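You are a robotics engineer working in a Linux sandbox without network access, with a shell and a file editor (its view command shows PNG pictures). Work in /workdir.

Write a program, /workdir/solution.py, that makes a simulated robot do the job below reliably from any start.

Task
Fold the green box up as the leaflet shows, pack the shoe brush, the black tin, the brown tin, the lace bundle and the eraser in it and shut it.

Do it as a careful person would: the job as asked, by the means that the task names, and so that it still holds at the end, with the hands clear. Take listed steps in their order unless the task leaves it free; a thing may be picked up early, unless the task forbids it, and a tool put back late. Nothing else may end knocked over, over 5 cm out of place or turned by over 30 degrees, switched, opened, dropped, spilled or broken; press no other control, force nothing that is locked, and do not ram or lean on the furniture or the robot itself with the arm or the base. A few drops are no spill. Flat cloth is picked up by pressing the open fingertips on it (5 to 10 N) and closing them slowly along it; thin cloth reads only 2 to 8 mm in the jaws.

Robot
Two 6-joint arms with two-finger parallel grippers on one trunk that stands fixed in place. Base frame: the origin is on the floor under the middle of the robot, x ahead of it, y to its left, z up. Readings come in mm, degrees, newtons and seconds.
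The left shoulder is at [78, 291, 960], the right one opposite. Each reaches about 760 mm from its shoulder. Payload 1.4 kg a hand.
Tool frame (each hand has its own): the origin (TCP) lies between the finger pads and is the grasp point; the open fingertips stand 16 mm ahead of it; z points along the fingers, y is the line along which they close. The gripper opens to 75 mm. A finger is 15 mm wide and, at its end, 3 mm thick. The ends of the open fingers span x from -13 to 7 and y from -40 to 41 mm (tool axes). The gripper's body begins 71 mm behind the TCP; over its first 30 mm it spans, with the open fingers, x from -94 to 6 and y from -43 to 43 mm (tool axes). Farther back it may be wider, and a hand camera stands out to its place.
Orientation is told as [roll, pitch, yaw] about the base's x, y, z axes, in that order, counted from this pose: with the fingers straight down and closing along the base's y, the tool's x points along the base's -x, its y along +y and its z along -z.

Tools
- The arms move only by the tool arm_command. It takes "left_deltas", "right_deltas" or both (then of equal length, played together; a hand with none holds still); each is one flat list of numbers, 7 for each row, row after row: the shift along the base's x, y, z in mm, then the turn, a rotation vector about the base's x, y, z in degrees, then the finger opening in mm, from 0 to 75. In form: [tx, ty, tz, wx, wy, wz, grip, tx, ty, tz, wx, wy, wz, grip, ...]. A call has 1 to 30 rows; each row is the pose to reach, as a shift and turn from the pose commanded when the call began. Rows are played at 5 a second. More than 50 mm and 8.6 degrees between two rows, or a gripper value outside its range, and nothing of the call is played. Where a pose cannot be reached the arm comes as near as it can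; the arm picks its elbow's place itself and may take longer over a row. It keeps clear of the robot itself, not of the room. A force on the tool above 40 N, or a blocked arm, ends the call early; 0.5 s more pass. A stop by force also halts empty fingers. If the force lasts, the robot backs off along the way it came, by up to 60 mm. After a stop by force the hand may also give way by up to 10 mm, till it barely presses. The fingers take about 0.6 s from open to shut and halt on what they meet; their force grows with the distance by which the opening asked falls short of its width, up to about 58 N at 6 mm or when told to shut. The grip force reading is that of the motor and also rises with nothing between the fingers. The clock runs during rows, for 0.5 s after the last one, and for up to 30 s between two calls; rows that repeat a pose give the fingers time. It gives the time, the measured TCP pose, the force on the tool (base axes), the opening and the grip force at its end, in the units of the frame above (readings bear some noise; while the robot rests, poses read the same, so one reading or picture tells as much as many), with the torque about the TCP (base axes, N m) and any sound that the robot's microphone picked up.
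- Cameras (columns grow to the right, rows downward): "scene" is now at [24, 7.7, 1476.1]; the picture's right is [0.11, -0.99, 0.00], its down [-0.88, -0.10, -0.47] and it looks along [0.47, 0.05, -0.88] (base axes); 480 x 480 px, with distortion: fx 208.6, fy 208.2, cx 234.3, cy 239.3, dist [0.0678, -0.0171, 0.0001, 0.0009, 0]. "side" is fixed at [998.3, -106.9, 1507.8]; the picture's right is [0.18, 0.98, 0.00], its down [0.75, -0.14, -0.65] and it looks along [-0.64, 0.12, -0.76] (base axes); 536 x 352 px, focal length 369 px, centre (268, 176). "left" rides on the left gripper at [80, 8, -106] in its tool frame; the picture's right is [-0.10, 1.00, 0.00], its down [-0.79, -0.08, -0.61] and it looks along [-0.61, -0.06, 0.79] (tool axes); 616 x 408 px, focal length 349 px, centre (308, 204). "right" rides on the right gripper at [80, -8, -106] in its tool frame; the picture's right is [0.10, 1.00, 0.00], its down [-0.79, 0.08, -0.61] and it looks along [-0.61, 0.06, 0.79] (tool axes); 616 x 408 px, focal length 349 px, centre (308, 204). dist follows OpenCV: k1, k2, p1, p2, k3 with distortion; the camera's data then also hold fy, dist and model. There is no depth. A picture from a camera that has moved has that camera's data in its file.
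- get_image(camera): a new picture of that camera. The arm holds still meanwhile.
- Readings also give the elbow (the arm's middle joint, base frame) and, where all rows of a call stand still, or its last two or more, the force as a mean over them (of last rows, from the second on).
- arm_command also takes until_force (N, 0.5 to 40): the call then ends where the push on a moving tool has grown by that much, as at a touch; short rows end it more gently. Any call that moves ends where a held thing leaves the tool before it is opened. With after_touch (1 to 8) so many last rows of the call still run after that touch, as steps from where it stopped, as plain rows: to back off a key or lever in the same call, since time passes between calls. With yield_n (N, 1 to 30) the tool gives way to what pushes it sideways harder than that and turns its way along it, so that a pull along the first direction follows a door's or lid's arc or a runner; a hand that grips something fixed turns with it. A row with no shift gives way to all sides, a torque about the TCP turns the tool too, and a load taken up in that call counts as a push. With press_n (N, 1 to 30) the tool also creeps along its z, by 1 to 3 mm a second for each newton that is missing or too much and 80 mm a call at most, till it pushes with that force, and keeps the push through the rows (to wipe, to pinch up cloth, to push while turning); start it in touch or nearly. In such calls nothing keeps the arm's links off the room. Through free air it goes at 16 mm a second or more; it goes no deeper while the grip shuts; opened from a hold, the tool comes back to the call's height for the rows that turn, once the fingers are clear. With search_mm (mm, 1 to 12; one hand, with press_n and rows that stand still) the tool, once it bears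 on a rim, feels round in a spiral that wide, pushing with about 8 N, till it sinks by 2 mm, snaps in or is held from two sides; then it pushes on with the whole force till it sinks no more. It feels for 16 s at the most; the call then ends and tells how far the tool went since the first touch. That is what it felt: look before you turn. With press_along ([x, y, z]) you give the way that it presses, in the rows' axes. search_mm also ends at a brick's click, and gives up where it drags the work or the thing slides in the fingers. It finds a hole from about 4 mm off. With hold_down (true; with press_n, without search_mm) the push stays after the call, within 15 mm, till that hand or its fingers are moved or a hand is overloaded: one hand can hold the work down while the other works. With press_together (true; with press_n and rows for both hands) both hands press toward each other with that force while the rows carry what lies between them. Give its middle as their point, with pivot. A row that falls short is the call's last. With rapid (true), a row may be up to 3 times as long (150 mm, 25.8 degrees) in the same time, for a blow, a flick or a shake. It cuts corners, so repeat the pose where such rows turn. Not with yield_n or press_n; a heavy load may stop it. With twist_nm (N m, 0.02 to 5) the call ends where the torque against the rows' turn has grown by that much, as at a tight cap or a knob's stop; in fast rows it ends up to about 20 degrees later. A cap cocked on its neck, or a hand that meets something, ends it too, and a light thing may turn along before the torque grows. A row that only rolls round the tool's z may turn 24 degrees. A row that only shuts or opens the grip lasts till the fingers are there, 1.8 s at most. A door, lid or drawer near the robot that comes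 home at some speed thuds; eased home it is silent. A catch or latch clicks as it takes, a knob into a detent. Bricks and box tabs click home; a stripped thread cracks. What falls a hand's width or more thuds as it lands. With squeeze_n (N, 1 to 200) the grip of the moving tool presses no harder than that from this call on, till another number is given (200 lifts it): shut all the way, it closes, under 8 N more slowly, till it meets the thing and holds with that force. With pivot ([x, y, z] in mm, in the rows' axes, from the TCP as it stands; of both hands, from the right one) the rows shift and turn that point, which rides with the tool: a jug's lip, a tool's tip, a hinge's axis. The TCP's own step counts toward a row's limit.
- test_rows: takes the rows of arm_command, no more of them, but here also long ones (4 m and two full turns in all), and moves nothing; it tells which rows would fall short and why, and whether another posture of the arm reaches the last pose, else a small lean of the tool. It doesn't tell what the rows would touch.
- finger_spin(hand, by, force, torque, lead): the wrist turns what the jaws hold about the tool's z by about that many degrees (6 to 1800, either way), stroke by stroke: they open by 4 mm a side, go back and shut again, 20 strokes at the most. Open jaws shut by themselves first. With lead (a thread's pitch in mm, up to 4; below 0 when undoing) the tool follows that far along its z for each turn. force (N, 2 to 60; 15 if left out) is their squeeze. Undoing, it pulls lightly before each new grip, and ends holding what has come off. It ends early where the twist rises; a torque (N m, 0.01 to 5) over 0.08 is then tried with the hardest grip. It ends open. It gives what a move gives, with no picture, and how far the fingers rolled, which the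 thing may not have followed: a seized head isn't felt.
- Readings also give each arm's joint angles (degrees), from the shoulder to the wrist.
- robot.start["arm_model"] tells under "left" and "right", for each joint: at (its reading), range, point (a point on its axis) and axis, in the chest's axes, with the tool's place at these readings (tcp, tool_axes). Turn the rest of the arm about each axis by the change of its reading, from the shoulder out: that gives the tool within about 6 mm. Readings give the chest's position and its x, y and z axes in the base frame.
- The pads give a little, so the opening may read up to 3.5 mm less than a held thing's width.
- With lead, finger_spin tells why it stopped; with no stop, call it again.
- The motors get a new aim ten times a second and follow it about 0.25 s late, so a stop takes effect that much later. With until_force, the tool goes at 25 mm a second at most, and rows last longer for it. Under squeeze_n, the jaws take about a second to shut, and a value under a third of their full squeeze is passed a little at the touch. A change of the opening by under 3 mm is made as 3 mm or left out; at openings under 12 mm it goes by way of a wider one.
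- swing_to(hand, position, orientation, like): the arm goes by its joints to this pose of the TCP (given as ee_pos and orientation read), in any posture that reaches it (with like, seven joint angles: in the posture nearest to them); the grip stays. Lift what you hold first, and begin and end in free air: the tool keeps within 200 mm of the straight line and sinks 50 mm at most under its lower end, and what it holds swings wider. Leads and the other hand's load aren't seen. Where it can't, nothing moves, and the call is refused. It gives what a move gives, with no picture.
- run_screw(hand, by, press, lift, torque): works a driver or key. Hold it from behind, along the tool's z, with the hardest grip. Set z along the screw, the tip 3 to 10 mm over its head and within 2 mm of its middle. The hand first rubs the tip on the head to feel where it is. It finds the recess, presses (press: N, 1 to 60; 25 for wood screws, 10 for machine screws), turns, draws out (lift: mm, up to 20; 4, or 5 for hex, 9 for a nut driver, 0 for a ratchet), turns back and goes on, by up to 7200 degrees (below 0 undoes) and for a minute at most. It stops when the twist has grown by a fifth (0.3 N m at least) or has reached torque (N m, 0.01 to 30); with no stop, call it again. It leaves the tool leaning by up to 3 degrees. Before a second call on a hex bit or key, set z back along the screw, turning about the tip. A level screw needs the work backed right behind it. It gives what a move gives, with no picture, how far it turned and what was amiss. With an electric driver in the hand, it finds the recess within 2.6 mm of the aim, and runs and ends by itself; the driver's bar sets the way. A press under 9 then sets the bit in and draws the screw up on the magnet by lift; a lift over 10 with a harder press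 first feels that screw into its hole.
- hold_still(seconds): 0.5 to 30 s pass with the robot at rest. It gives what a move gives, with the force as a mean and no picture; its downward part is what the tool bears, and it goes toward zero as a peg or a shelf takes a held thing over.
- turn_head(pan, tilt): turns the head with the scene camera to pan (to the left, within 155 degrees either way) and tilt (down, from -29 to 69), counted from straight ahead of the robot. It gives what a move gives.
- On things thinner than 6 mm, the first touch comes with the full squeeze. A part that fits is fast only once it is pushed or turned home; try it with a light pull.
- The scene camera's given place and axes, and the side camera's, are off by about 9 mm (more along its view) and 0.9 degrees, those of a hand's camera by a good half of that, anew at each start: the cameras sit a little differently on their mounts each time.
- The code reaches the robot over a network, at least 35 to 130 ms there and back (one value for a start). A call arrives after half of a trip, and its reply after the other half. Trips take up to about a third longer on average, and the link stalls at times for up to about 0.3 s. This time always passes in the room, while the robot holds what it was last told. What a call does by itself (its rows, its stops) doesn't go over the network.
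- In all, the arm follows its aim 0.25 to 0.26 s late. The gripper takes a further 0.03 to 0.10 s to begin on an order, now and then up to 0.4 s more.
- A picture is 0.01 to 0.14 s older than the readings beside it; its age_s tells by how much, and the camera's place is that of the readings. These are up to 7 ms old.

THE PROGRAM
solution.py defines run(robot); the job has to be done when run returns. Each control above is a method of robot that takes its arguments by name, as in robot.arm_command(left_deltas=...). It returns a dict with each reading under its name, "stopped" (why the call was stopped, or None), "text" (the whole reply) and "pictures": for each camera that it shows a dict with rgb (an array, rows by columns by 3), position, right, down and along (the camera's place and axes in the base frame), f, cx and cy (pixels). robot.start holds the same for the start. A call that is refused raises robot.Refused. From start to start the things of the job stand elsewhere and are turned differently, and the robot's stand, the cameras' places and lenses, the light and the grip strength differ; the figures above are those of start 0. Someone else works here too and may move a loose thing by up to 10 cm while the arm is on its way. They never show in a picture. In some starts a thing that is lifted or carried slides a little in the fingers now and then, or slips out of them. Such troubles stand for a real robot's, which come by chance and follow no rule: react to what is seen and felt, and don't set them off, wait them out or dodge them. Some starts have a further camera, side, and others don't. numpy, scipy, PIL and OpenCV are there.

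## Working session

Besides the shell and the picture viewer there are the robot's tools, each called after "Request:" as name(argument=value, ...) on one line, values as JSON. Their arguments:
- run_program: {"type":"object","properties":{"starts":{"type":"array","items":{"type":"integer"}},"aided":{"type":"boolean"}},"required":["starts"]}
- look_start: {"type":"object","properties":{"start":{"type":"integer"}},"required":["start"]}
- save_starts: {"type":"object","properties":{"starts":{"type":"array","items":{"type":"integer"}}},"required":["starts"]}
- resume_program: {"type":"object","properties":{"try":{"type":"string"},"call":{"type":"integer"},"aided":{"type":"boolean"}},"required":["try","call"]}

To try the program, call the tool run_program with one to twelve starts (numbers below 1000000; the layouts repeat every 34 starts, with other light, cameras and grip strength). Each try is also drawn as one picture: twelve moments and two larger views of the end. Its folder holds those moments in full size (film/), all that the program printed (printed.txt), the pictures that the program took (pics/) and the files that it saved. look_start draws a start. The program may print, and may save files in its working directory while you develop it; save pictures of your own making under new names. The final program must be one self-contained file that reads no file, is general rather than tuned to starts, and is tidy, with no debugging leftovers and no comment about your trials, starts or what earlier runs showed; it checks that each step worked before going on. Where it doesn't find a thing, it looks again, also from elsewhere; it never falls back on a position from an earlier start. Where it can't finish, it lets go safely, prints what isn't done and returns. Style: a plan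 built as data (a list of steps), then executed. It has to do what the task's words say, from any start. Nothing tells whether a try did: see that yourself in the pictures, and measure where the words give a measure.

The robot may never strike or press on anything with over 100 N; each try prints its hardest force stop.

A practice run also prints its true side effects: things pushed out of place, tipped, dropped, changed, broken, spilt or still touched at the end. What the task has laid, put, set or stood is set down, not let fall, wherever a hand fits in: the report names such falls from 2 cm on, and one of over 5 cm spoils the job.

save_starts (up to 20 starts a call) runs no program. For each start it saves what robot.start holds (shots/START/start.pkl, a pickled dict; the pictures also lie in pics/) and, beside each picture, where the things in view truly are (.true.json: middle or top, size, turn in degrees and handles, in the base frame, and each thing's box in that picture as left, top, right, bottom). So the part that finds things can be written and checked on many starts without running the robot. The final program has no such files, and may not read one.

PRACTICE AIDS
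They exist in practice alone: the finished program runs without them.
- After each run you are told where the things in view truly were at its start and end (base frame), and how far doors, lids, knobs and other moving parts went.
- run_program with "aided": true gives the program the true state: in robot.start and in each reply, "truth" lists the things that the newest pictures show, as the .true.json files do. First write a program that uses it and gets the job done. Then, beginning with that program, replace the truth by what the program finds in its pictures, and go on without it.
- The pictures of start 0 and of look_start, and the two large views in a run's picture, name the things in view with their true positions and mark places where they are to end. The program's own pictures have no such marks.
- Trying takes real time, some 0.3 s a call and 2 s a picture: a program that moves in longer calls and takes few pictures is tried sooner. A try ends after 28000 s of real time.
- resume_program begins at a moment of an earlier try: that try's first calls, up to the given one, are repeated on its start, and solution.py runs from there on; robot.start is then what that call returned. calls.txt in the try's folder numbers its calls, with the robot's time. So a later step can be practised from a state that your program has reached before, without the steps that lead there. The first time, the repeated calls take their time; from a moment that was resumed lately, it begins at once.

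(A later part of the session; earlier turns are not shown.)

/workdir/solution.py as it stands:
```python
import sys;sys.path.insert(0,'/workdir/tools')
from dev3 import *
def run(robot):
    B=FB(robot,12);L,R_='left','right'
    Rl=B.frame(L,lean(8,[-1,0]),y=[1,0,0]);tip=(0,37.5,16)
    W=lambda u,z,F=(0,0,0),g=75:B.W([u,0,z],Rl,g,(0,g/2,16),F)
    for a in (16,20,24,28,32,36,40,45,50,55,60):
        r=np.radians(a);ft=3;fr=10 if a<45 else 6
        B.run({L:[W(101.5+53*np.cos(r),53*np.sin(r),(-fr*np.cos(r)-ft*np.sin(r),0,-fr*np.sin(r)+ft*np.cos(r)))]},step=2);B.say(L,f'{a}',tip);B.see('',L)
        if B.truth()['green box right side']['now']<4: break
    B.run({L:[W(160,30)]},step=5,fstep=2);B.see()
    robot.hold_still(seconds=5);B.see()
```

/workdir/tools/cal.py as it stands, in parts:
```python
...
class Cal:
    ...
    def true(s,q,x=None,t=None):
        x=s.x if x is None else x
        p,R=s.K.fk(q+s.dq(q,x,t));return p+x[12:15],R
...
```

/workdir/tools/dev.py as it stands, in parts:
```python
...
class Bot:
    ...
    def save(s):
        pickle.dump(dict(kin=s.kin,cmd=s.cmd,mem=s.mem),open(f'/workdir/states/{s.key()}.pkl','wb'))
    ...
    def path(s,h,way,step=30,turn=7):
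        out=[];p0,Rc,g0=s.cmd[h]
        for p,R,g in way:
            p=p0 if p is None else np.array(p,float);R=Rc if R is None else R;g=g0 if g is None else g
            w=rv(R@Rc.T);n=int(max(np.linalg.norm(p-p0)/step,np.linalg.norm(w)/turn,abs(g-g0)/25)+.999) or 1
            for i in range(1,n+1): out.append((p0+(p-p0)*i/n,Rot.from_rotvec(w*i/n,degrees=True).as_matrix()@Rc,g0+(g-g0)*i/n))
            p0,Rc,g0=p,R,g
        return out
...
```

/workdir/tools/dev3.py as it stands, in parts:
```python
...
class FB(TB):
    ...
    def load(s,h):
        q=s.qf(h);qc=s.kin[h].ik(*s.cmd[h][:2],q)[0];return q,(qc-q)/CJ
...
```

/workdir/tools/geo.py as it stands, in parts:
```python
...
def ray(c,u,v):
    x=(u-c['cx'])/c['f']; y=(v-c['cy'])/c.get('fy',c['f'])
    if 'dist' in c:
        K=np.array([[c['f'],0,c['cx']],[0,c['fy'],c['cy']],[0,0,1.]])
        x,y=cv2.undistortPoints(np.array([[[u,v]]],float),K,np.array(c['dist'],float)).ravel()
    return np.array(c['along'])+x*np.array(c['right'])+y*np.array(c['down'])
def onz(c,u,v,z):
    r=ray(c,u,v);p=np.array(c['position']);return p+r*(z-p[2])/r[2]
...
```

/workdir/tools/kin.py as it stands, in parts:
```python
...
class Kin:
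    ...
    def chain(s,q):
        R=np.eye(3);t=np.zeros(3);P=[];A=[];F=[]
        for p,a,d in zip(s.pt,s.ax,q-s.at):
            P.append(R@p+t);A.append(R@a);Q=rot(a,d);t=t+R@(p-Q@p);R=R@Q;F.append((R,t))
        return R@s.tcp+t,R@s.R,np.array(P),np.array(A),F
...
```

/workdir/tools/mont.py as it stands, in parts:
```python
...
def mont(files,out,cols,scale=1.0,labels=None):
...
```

Request:
resume_program(try="019_start12", call=13, aided=true)

```text
start 12: the program ran to its end; ended at 37 s after 20 calls; force stops 0; side effects: kit box is still touched; picture: runs/020_start12/film.png
truly, at the start (base frame, mm): green box middle [339.0, 81.0, 741.0], turned 39.0 degrees; shoe brush middle [586.0, -159.0, 760.0], turned -49.0 degrees; green box inside top [338.0, 82.0, 743.0], turned 39.0 degrees; black tin middle [628.0, -63.0, 759.0], turned -49.0 degrees; brown tin middle [687.0, -131.0, 759.0], turned -49.0 degrees; lace bundle middle [484.0, -194.0, 758.0], turned -49.0 degrees; eraser middle [548.0, -268.0, 759.0], turned -49.0 degrees; green box left side middle [239.0, 0.0, 741.0], turned to 0.0 degrees (shut 90.0, open 0.0); green box back wall middle [264.0, 173.0, 741.0], turned to -0.0 degrees (shut 90.0, open 0.0); green box left back ear middle [165.0, 92.0, 741.0], turned to 0.0 degrees (shut 90.0, open 0.0); green box left front ear middle [313.0, -91.0, 741.0], turned to -0.0 degrees (shut 90.0, open 0.0); green box front wall middle [413.0, -11.0, 741.0], turned to -0.0 degrees (shut 90.0, open 0.0); green box right side middle [438.0, 161.0, 741.0], turned to 0.0 degrees (shut 90.0, open 0.0); green box right back ear middle [364.0, 253.0, 741.0], turned to 0.0 degrees (shut 90.0, open 0.0); green box lid middle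 [193.0, 261.0, 741.0], turned to 0.0 degrees (shut 90.0, open 0.0); green box wall top middle [432.0, -34.0, 741.0], turned to -0.0 degrees (shut 90.0, open 0.0)
truly, at the end (base frame, mm): green box middle [339.0, 81.0, 741.0], turned 39.0 degrees; shoe brush middle [586.0, -159.0, 760.0], turned -49.0 degrees; green box inside top [338.0, 82.0, 743.0], turned 39.0 degrees; black tin middle [628.0, -63.0, 759.0], turned -49.0 degrees; brown tin middle [687.0, -131.0, 759.0], turned -49.0 degrees; lace bundle middle [484.0, -194.0, 758.0], turned -49.0 degrees; eraser middle [548.0, -268.0, 759.0], turned -49.0 degrees; green box right side middle [438.0, 161.0, 742.0], turned to 1.1 degrees (shut 90.0, open 0.0); green box left side middle [239.0, 0.0, 741.0], turned to 0.0 degrees (shut 90.0, open 0.0); green box front wall middle [413.0, -11.0, 741.0], turned to 0.0 degrees (shut 90.0, open 0.0); green box back wall middle [264.0, 173.0, 741.0], turned to 0.0 degrees (shut 90.0, open 0.0); green box right front ear middle [512.0, 70.0, 742.0], turned to 0.0 degrees (shut 90.0, open 0.0); green box right back ear middle [365.0, 253.0, 742.0], turned to 0.0 degrees (shut 90.0, open 0.0); green box wall top middle [432.0, -34.0, 742.0], turned to -0.0 degrees (shut 90.0, open 0.0); green box left front ear middle [313.0, -91.0, 742.0], turned to 0.0 degrees (shut 90.0, open 0.0); green box inner wall middle [450.0, -57.0, 742.0], turned to -0.0 degrees (shut 90.0, open 0.0)
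truly, parts that move: green box left side turns from 90 (shut) to 0 (open) degrees: 0 at the start, 0 to 0 on the way, 0 at the end; green box back wall turns from 90 (shut) to 0 (open) degrees: -0 at the start, -0 to -0 on the way, 0 at the end; green box left back ear turns from 90 (shut) to 0 (open) degrees: 0 at the start, 0 to 0 on the way, 0 at the end; green box left front ear turns from 90 (shut) to 0 (open) degrees: -0 at the start, -0 to -0 on the way, 0 at the end; green box front wall turns from 90 (shut) to 0 (open) degrees: -0 at the start, -0 to -0 on the way, 0 at the end; green box right side turns from 90 (shut) to 0 (open) degrees: 0 at the start, 0 to 16.1 on the way, 1.1 at the end; green box right back ear turns from 90 (shut) to 0 (open) degrees: 0 at the start, 0 to 0 on the way, 0 at the end; green box lid turns from 90 (shut) to 0 (open) degrees: 0 at the start, 0 to 0 on the way, 0 at the end
resume (np.float64(0.49999999999997513), '/workdir/states/424.5_143.6_764.3_326.7_71.4_757.3_17.8.pkl')
16 l at [152.4  -0.5   7.4] err [-0.  -0.5 -7.2] rot [-0.2  0.4  0.2] push [-10.7   0.4   3.2] g 75.1  1 [339.0, 81.0, 741.0] y39.0 t0 rs=7
20 l at [152.3  -0.4   8.8] err [ 1.  -0.4 -9.3] rot [-0.3  0.3  0.2] push [-11.1   0.5   3.5] g 75.1  2 [339.0, 81.0, 741.0] y39.0 t0 rs=9
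24 l at [151.8  -0.6  11. ] err [  1.8  -0.6 -10.6] rot [-0.5  0.2  0.1] push [-11.2   0.6   3.4] g 75.1  3 [339.0, 81.0, 741.0] y39.0 t0 rs=11
28 l at [151.   -0.4  14. ] err [  2.7  -0.4 -10.9] rot [-0.4 -0.  -0.1] push [-11.4   0.5   2.9] g 75.1  4 [339.0, 81.0, 741.0] y39.0 t0 rs=14
32 l at [151.1  -0.6  14. ] err [  4.6  -0.6 -14. ] rot [-0.4 -0.  -0.1] push [-11.6   0.6   3.6] g 75.1  5 [339.0, 81.0, 741.0] y39.0 t0 rs=15
36 l at [150.7  -0.6  14.2] err [  6.4  -0.6 -16.9] rot [-0.4 -0.  -0. ] push [-11.7   0.6   4.1] g 75.1  6 [339.0, 81.0, 741.0] y39.0 t0 rs=15
40 l at [150.4  -0.7  15.3] err [  8.3  -0.7 -18.7] rot [-0.5 -0.1 -0. ] push [-11.9   0.6   4.4] g 75.1  7 [339.0, 81.0, 741.0] y39.0 t0 rs=16
45 l at [99.8 12.3 24.2] err [-39.2  12.3 -13.2] rot [ 3.4  7.7 -0.2] push [-0.6 -0.3  2.2] g 75.1  8 [339.0, 81.0, 741.0] y39.0 t0 rs=1
 9 [339.0, 81.0, 741.0] y39.0 t0 rs=1
 10 [339.0, 81.0, 741.0] y39.0 t0 rs=1
```

```bash
cd /workdir; ls runs/003_start0/pics runs/004_start0/pics runs/005_start0/pics | head -80; ls runs/003_start0 runs/004_start0; cat runs/004_start0/solution.py | head -40
```

```text
runs/003_start0/pics:
000_left.json
000_left.png
000_right.json
000_right.png
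000_scene.json
000_scene.png
000_side.json
000_side.png
002_left.json
002_left.png
004_left.json
004_left.png
007_left.json
007_left.png
009_left.json
009_left.png
011_left.json
011_left.png
014_left.json
014_left.png
016_left.json
016_left.png
018_left.json
018_left.png
021_scene.json
021_scene.png

runs/004_start0/pics:
000_left.json
000_left.png
000_right.json
000_right.png
000_scene.json
000_scene.png
000_side.json
000_side.png
005_right.json
005_right.png
007_right.json
007_right.png
008_left.json
008_left.png
011_right.json
011_right.png
013_right.json
013_right.png
017_right.json
017_right.png
019_right.json
019_right.png
023_right.json
023_right.png
024_left.json
024_left.png

runs/005_start0/pics:
000_left.json
000_left.png
000_right.json
000_right.png
000_scene.json
000_scene.png
000_side.json
000_side.png
002_left.json
002_left.png
runs/003_start0:
calls.txt
film
film.png
pics
printed.txt
solution.py

runs/004_start0:
calls.txt
film
film.png
hello.txt
pics
printed.txt
solution.py
import numpy as np, time, os, sys
from scipy.spatial.transform import Rotation as Rot
R0=np.diag([-1.,1,-1])
def ori(o): return Rot.from_euler('xyz',o,degrees=True).as_matrix()@R0
def run(robot):
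    s=robot.start
    print(os.getcwd(),os.listdir('.'),__file__,os.path.exists('/workdir/tools/geo.py'),os.cpu_count())
    open('hello.txt','w').write('x')
    cmd={h:[np.array(s[h+'_ee_pos']),ori(s[h+'_orientation'])] for h in('left','right')}
    def go(h,p,o,g=75):
        p=np.array(p,float);R=ori(o);p0,Rc=cmd[h]
        w=Rot.from_matrix(R@Rc.T).as_rotvec(degrees=True);d=p-p0
        n=int(max(4,np.linalg.norm(d)/30+1,np.linalg.norm(w)/7+1))
        rows=[]
        for i in range(1,n+1): rows+=[*(d*i/n),*(w*i/n),g]
        r=robot.arm_command(**{h+'_deltas':[float(x) for x in rows]})
        cmd[h]=[p,R]
        print('GO',h,p,o,r['stopped'],r[h+'_ee_pos'],r[h+'_orientation'],r[h+'_joint angles'],[l for l in r['text'].split('\n') if 'reach' in l])
        return r
    go('left',[330,110,880],[0,0,0])
    go('right',[300,-200,960],[0,-20,45])
    go('right',[320,-40,930],[0,-55,90])
    robot.get_image(camera='right')
    go('left',[330,110,880],[0,0,0],0)
    robot.get_image(camera='right')
    robot.get_image(camera='left')
    go('left',[330,110,880],[0,0,-90],0)
    robot.get_image(camera='right')
    go('left',[330,110,880],[0,0,-90],75)
    robot.get_image(camera='right')
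    go('left',[330,110,880],[0,0,0],75)
    go('left',[330,110,880],[0,0,75],75)
    robot.get_image(camera='right')
    go('left',[330,110,880],[0,0,75],0)
    robot.get_image(camera='right')
    go('left',[330,110,880],[0,0,0],30)
    go('left',[330,110,880],[-45,0,0],30)
    robot.get_image(camera='right')
    robot.get_image(camera='left')
```

```bash
cd /workdir; cat tools/mont.py; python3 - <<'E'
import sys;sys.path.insert(0,'tools')
from mont import *
L=[Image.open(f'runs/003_start0/pics/{n}_left.png') for n in('011','014','016','018')]
mont(L,'v/a.png',2,1.2,['11','14','16','18'])
E
```

```text
import sys
from PIL import Image, ImageDraw
def mont(files,out,cols,scale=1.0,labels=None):
    ims=[Image.open(f).convert('RGB') if isinstance(f,str) else f for f in files]
    ims=[i.resize((int(i.width*scale),int(i.height*scale)),Image.LANCZOS) for i in ims]
    w=max(i.width for i in ims);h=max(i.height for i in ims)
    rows=(len(ims)+cols-1)//cols
    M=Image.new('RGB',(w*cols,h*rows))
    for k,i in enumerate(ims):
        M.paste(i,((k%cols)*w,(k//cols)*h))
        l=labels[k] if labels else (files[k][-40:] if isinstance(files[k],str) else str(k))
        ImageDraw.Draw(M).text(((k%cols)*w+3,(k//cols)*h+3),l,fill=(255,255,0))
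    M.save(out)
if __name__=='__main__':
    mont(sys.argv[4:],sys.argv[1],int(sys.argv[2]),float(sys.argv[3]))
```

View /workdir/v/a.png

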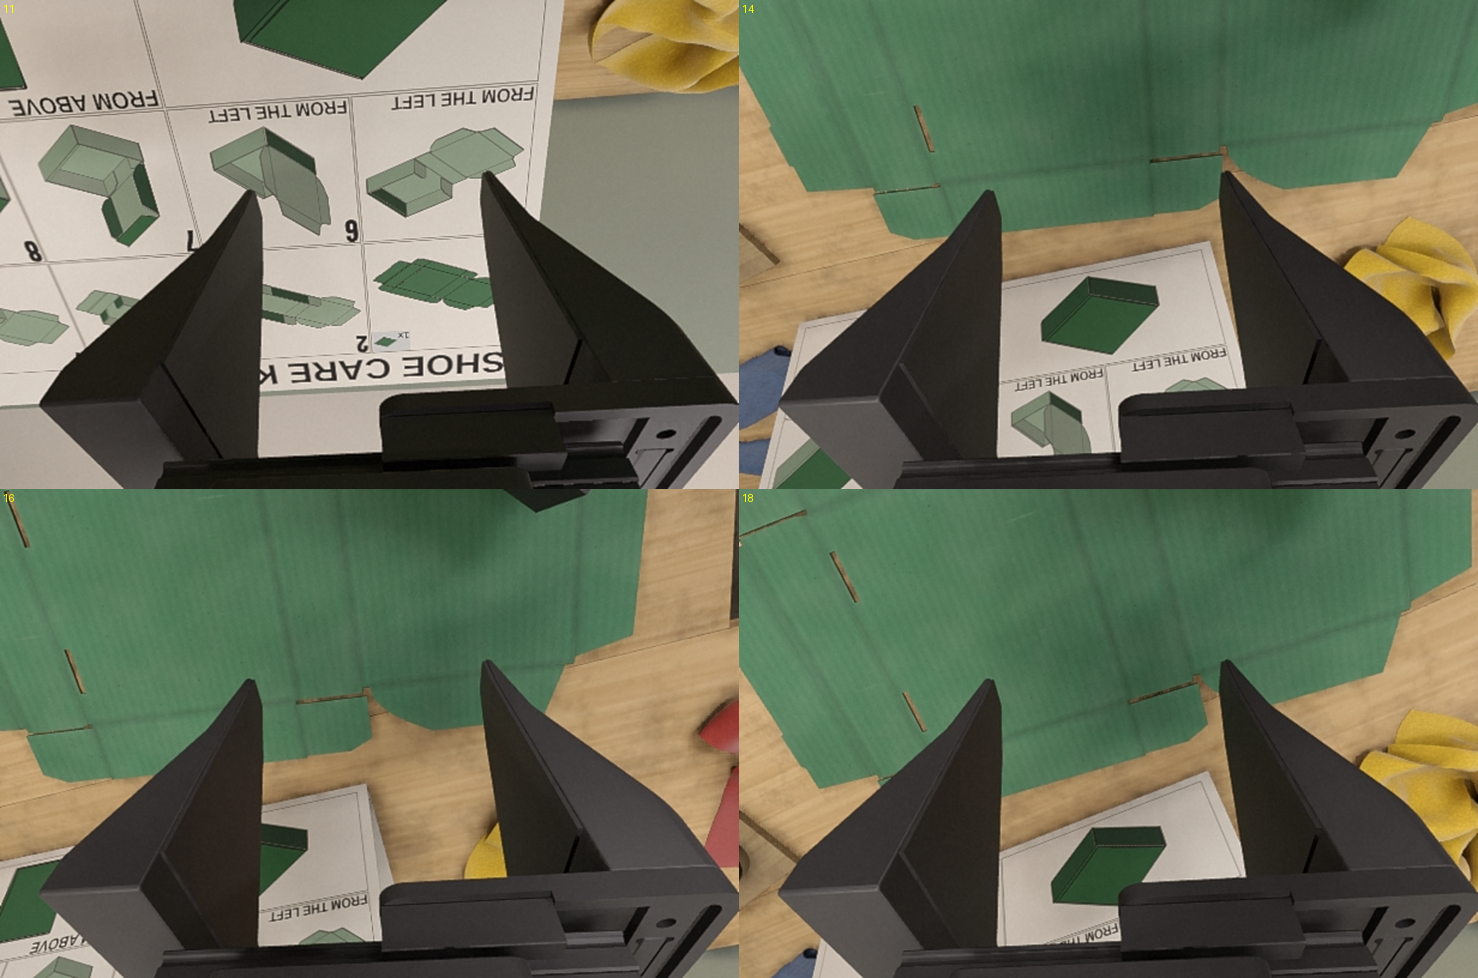

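```bash
cd /workdir; python3 - <<'E'
import sys,pickle;sys.path.insert(0,'tools')
from mont import *
from kin import *
np.set_printoptions(precision=1,suppress=True)
st=pickle.load(open('shots/12/start.pkl','rb'))
for h in('left','right'):
    K=Kin(st,h);p,R,P,A,_=K.chain(K.at)
    print(h,K.at,'\n',P,'\n',(P-p)@R,'\n',A@R)
L=[Image.open(f'runs/004_start0/pics/{n}_right.png').rotate(180).point(lambda v:int(255*(v/255)**0.6)) for n in('005','011','017','023')]
mont(L,'v/a.png',2,1.1,['5','11','17','23'])
E
```

```text
left [42.7 14.3 87.5 77.5 90.1 42.7] 
 [[  60.   299.9  919.1]
 [  74.7  286.3  960. ]
 [ 122.4  242.2 1215.9]
 [ 307.6   71.1 1224.5]
 [ 337.3   43.7 1151. ]
 [ 308.7   70.2 1115.2]] 
 [[ 206.8  231.2   60.8]
 [ 191.6  217.3   20.1]
 [ 141.2  171.2 -234.9]
 [ -44.     0.1 -240.3]
 [ -73.   -26.7 -166.2]
 [ -44.     0.  -130.9]] 
 [[ 0.   0.   1. ]
 [-0.7  0.7  0. ]
 [-0.7  0.7  0. ]
 [-0.7  0.7  0. ]
 [-0.7 -0.7 -0. ]
 [-0.  -0.  -1. ]]
right [10.3  5.3 96.5 78.  89.7 10.2] 
 [[  60.  -300.1  919.1]
 [  79.7 -296.5  960. ]
 [ 103.6 -292.1 1222.9]
 [ 351.7 -247.  1231.3]
 [ 390.7 -239.9 1157.4]
 [ 352.  -246.8 1122. ]] 
 [[ 248.4  -54.1   71. ]
 [ 228.6  -50.3   30.1]
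 [ 204.2  -44.5 -232.7]
 [ -44.     0.3 -240.3]
 [ -82.9    7.  -166.3]
 [ -44.1   -0.  -131. ]] 
 [[-0.   0.  -1. ]
 [ 0.2  1.   0. ]
 [ 0.2  1.   0. ]
 [ 0.2  1.   0. ]
 [ 1.  -0.2 -0. ]
 [-0.  -0.   1. ]]
```

View /workdir/v/a.png

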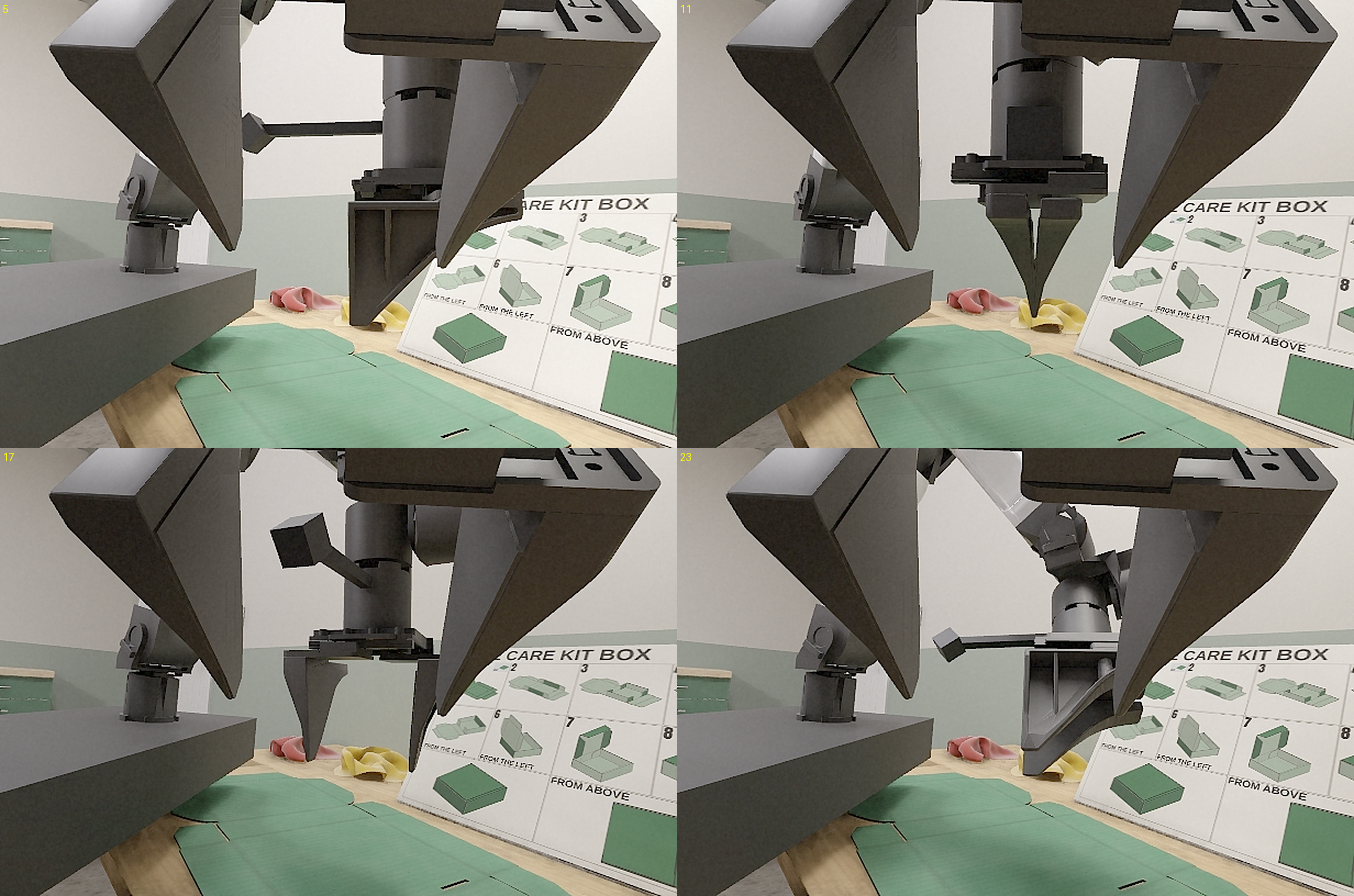

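```bash
cd /workdir; python3 - <<'E'
import sys,pickle,json,glob;sys.path.insert(0,'tools')
from geo import *
np.set_printoptions(precision=0,suppress=True,linewidth=200)
names={}
for s in range(34):
    T={}
    for f in glob.glob(f'shots/{s}/pics/*.true.json'):
        t=json.load(open(f));t=t['things'] if isinstance(t,dict) else t
        for x in t: T[x['name']]=x
    for n in T: names[n]=names.get(n,0)+1
    b=T['green box'];lf=T.get('box leaflet');br=T['shoe brush']
    a=np.radians((lf or br)['yaw']);A=np.array([[np.cos(a),np.sin(a)],[-np.sin(a),np.cos(a)]])
    o=np.array(b['centre'][:2]);rel=lambda x:A@(np.array(x['centre'][:2])-o)
    print(s,o,b['yaw'],'| leaf',lf and (lf['yaw'],rel(lf),lf['centre'][2]),'| brush',br['yaw'],rel(br),np.array(br['centre'][:2]),'eraser',rel(T['eraser']),'robot',A@-o)
print({k:v for k,v in names.items() if 'green' not in k});print(T.get('box leaflet'))
c=load('shots/12/pics/000_side')
for uv in((137,37),(443,40),(449,99),(136,92)): print(onz(c,*uv,919))
E
```

```text
0 [334. 229.] 37.0 | leaf None | brush -33.0 [395. -82.] [620. -55.] eraser [ 453. -183.] robot [-155. -374.]
1 [345. 188.] 59.0 | leaf None | brush -45.0 [365.  -6.] [599. -74.] eraser [ 423. -106.] robot [-111. -377.]
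2 [299. 164.] 66.0 | leaf None | brush -47.0 [381.  42.] [590. -86.] eraser [439. -57.] robot [ -84. -331.]
3 [342. 208.] 81.0 | leaf None | brush -44.0 [353.  26.] [614. -18.] eraser [410. -74.] robot [-102. -387.]
4 [358. 151.] 46.0 | leaf None | brush -44.0 [381.   8.] [ 638. -108.] eraser [440. -92.] robot [-153. -357.]
5 [292. 162.] 47.0 | leaf None | brush -44.0 [322. -44.] [493. -93.] eraser [ 380. -143.] robot [ -98. -319.]
6 [277. 279.] 46.0 | leaf None | brush -65.0 [360.  98.] [518.  -6.] eraser [418.  -2.] robot [ 136. -369.]
7 [278. 148.] 39.0 | leaf None | brush -53.0 [360.  56.] [ 539. -106.] eraser [418. -44.] robot [ -49. -311.]
8 [257. 241.] 38.0 | leaf None | brush 142.0 [-355.   29.] [519.  -1.] eraser [-296.  -70.] robot [ 54. 348.]
9 [286. 204.] 24.0 | leaf None | brush -45.0 [342.  45.] [560.  -6.] eraser [401. -54.] robot [ -58. -346.]
10 [317. 124.] 35.0 | leaf None | brush -44.0 [323.  14.] [559. -90.] eraser [381. -85.] robot [-142. -309.]
11 [309. 212.] 77.0 | leaf None | brush -57.0 [346. 125.] [602. -10.] eraser [403.  24.] robot [  10. -375.]
12 [339.  81.] 39.0 | leaf None | brush -49.0 [343.  29.] [ 586. -159.] eraser [401. -71.] robot [-161. -309.]
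13 [299. 150.] 67.0 | leaf None | brush -35.0 [355. -41.] [566. -87.] eraser [ 412. -141.] robot [-159. -294.]
14 [450. -56.] 8.0 | leaf None | brush -104.0 [370. 107.] [ 464. -441.] eraser [427.   7.] robot [  55. -450.]
15 [284. 300.] 30.0 | leaf None | brush -38.0 [388. -28.] [572.  39.] eraser [ 445. -128.] robot [ -39. -411.]
16 [375. 205.] 68.0 | leaf None | brush -47.0 [333.  41.] [632. -10.] eraser [391. -59.] robot [-106. -414.]
17 [313. 106.] 23.0 | leaf None | brush -59.0 [373. 128.] [ 615. -148.] eraser [432.  28.] robot [ -70. -323.]
18 [284. 136.] 44.0 | leaf None | brush 148.0 [-403.   76.] [ 586. -142.] eraser [-345.  -25.] robot [169. 266.]
19 [373. 213.] 41.0 | leaf None | brush -34.0 [340. -39.] [633. -10.] eraser [ 398. -140.] robot [-190. -385.]
20 [303. 166.] 43.0 | leaf (-42.0, array([ 52., 295.]), 873.0) | brush -37.0 [372. -24.] [ 563. -101.] eraser [ 438. -120.] robot [-114. -326.]
21 [316. 191.] 45.0 | leaf None | brush -57.0 [379.  89.] [597. -79.] eraser [437. -12.] robot [ -12. -369.]
22 [359. 224.] 34.0 | leaf None | brush -43.0 [338.  -2.] [605.  -8.] eraser [ 397. -102.] robot [-110. -409.]
23 [353. 249.] 80.0 | leaf None | brush -62.0 [361.  80.] [593. -32.] eraser [419. -20.] robot [  54. -429.]
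24 [308. 225.] 40.0 | leaf None | brush 130.0 [-313.  -38.] [538.  10.] eraser [-254. -138.] robot [ 26. 381.]
25 [345.  99.] 52.0 | leaf None | brush -39.0 [342. -59.] [ 574. -162.] eraser [ 401. -159.] robot [-206. -294.]
26 [324. 155.] 67.0 | leaf None | brush 133.0 [-349.   16.] [ 550. -111.] eraser [-289.  -83.] robot [108. 343.]
27 [357. 279.] 64.0 | leaf None | brush -39.0 [324. -20.] [596.  60.] eraser [ 381. -120.] robot [-102. -441.]
28 [332. 198.] 38.0 | leaf None | brush -54.0 [324.  96.] [600.  -8.] eraser [382.  -4.] robot [ -35. -385.]
29 [271. 227.] 37.0 | leaf None | brush -40.0 [329.  16.] [533.  28.] eraser [387. -84.] robot [ -62. -348.]
30 [315. 129.] 47.0 | leaf None | brush -52.0 [337.  19.] [ 538. -125.] eraser [395. -80.] robot [ -92. -328.]
31 [398. 189.] 49.0 | leaf None | brush -44.0 [305. -47.] [585. -57.] eraser [ 364. -146.] robot [-155. -412.]
32 [375. 257.] 58.0 | leaf None | brush -43.0 [345. -58.] [588. -21.] eraser [ 402. -158.] robot [ -99. -444.]
33 [287. 140.] 52.0 | leaf None | brush -40.0 [368. -17.] [ 558. -110.] eraser [ 426. -118.] robot [-130. -292.]
{'shoe brush': 34, 'black tin': 34, 'brown tin': 34, 'lace bundle': 34, 'eraser': 34, 'yellow left-foot shoe last': 6, 'goods board': 4, 'yellow right-foot shoe last': 5, 'box leaflet': 1}
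None
[  30. -429.  919.]
[  6. 415. 919.]
[219. 391. 919.]
[ 229. -389.  919.]
```

```bash
cd /workdir; python3 - <<'E'
import sys;sys.path.insert(0,'tools')
from mont import *
L=[Image.open(f'shots/{s}/pics/000_side.png').point(lambda v:int(255*(v/255)**0.7)) for s in(3,6,8,9,14,17,23,25,31)]
mont(L,'v/a.png',3,0.9,[str(s) for s in(3,6,8,9,14,17,23,25,31)])
Image.open('shots/12/pics/000_scene.png').point(lambda v:int(255*(v/255)**0.6)).resize((960,960)).save('v/b.png')
E
```

```text
(no output)
```

View /workdir/v/a.png

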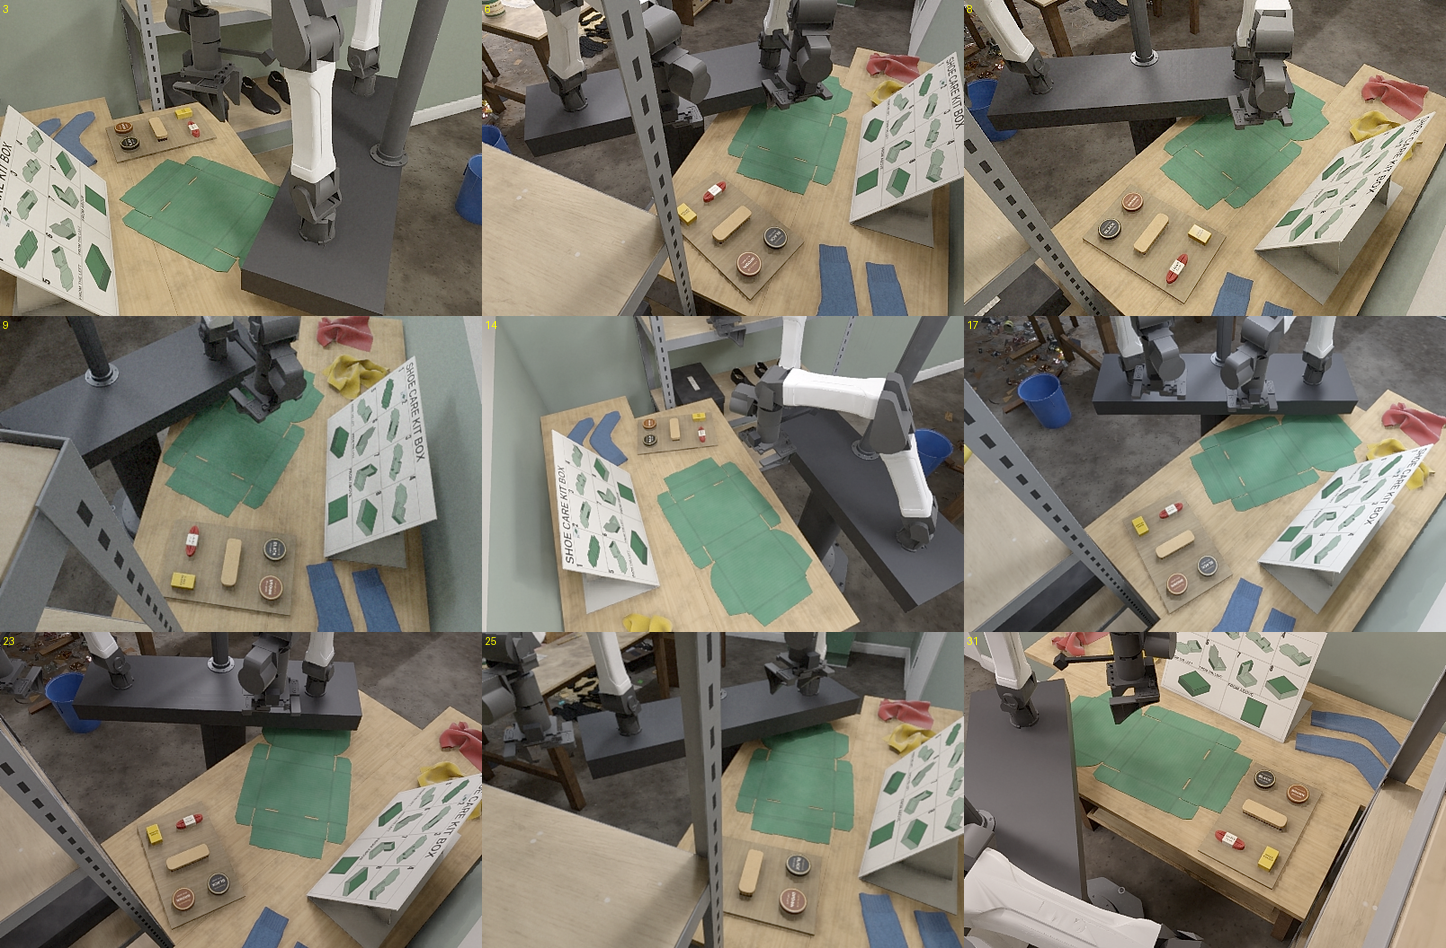

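View /workdir/v/b.png

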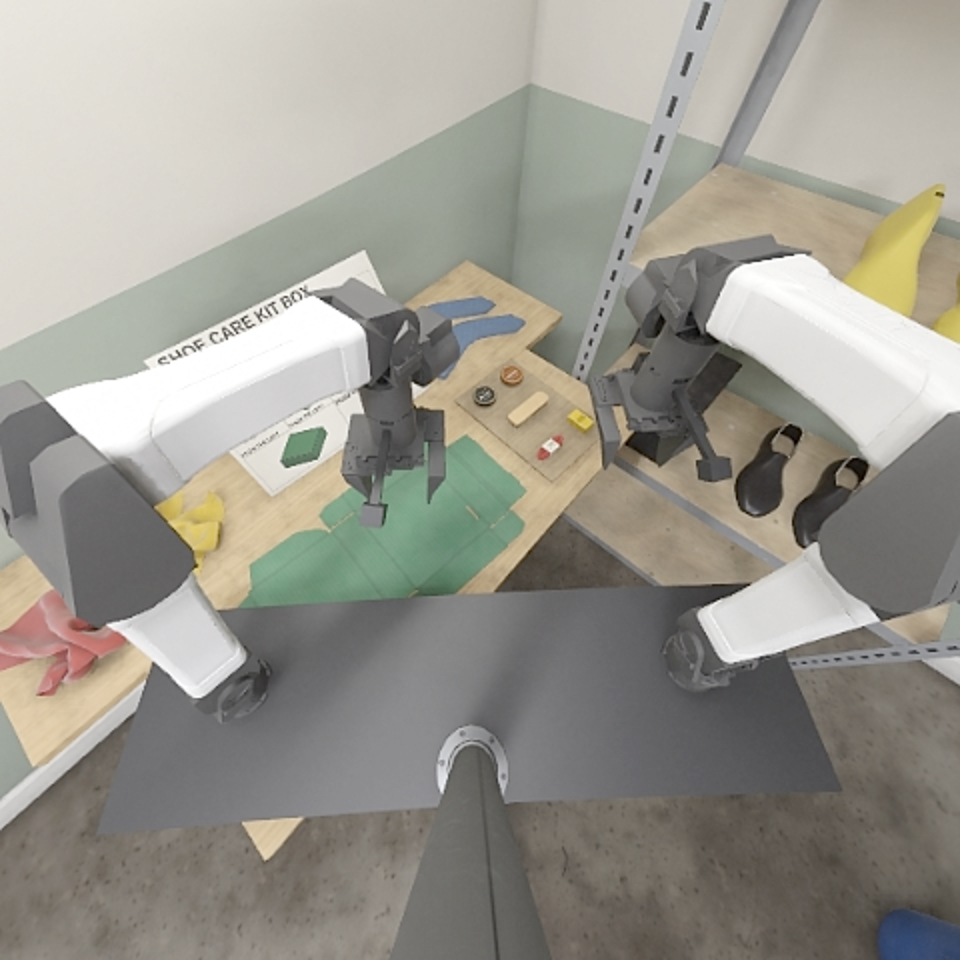

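```bash
cd /workdir; python3 - <<'E'
import sys;sys.path.insert(0,'tools')
from geo import *
np.set_printoptions(precision=0,suppress=True,linewidth=200)
a=load('shots/12/pics/000_side');b=load('shots/12/pics/000_scene')
def tri(u,v):
    r,s=ray(a,*u),ray(b,v[0]/2,v[1]/2);t=np.linalg.lstsq(np.c_[r,-s],b['position']-a['position'],rcond=None)[0]
    return a['position']+r*t[0],b['position']+s*t[1]
print('br',tri((137,37),(839,792)));print('bl',tri((443,40),(99,833)));print('fr',tri((136,92),(765,583)))
for z in(880,893,900):
    print(z,[onz(b,u/2,v/2,z)[:2] for u,v in((839,792),(99,833),(765,583),(500,593),(230,608))],[onz(a,*uv,z)[:2] for uv in((137,37),(443,40),(449,99),(136,92))])
for uv in((449,114),(137,107),(300,110)):
    r=ray(a,*uv);print('bottom',[a['position']+r*(x-a['position'][0])/r[0] for x in(150,165,180)])
print('leaflet top',tri((383,350),(365,251)),tri((520,197),(146,360)))
print('leaf bottom',onz(a,318,299,740),onz(a,423,198,740),onz(b,273/2,494/2,740))
print('post',tri((150,305),(580,380)))
print('table',onz(a,124,243,740),onz(a,305,113,740),onz(b,500/2,590/2,740),onz(b,620/2,440/2,740),onz(b,266/2,860/2,740))
E
```

```text
br (array([ -88., -486.,  817.]), array([ -87., -476.,  809.]))
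bl (array([-86., 462., 842.]), array([-85., 447., 831.]))
fr (array([ 171., -422.,  853.]), array([ 165., -449.,  872.]))
880 [array([ -75., -426.]), array([-76., 413.]), array([ 163., -443.]), array([160., -55.]), array([159., 334.])] [array([ -15., -451.]), array([-41., 439.]), array([184., 413.]), array([ 195., -408.])]
893 [array([ -73., -416.]), array([-74., 404.]), array([ 160., -434.]), array([157., -54.]), array([156., 327.])] [array([   0., -444.]), array([-25., 431.]), array([195., 406.]), array([ 206., -402.])]
900 [array([ -72., -411.]), array([-73., 399.]), array([ 159., -429.]), array([156., -54.]), array([154., 323.])] [array([   8., -440.]), array([-17., 427.]), array([202., 402.]), array([ 213., -398.])]
bottom [array([150., 461., 780.]), array([165., 451., 798.]), array([180., 440., 816.])]
bottom [array([ 150., -450.,  764.]), array([ 165., -442.,  782.]), array([ 180., -433.,  801.])]
bottom [array([150.,  32., 775.]), array([165.,  31., 793.]), array([180.,  30., 811.])]
leaflet top (array([ 804.,  144., 1000.]), array([ 803.,  166., 1006.])) (array([521., 441., 985.]), array([ 514.,  476., 1014.]))
leaf bottom [677.  77. 740.] [405. 360. 740.] [415. 385. 740.]
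post (array([ 706., -309.,  735.]), array([ 706., -308.,  734.]))
table [ 562. -401.  740.] [132.  50. 740.] [197. -68. 740.] [ 519. -363.  740.] [-142.  277.  740.]
```

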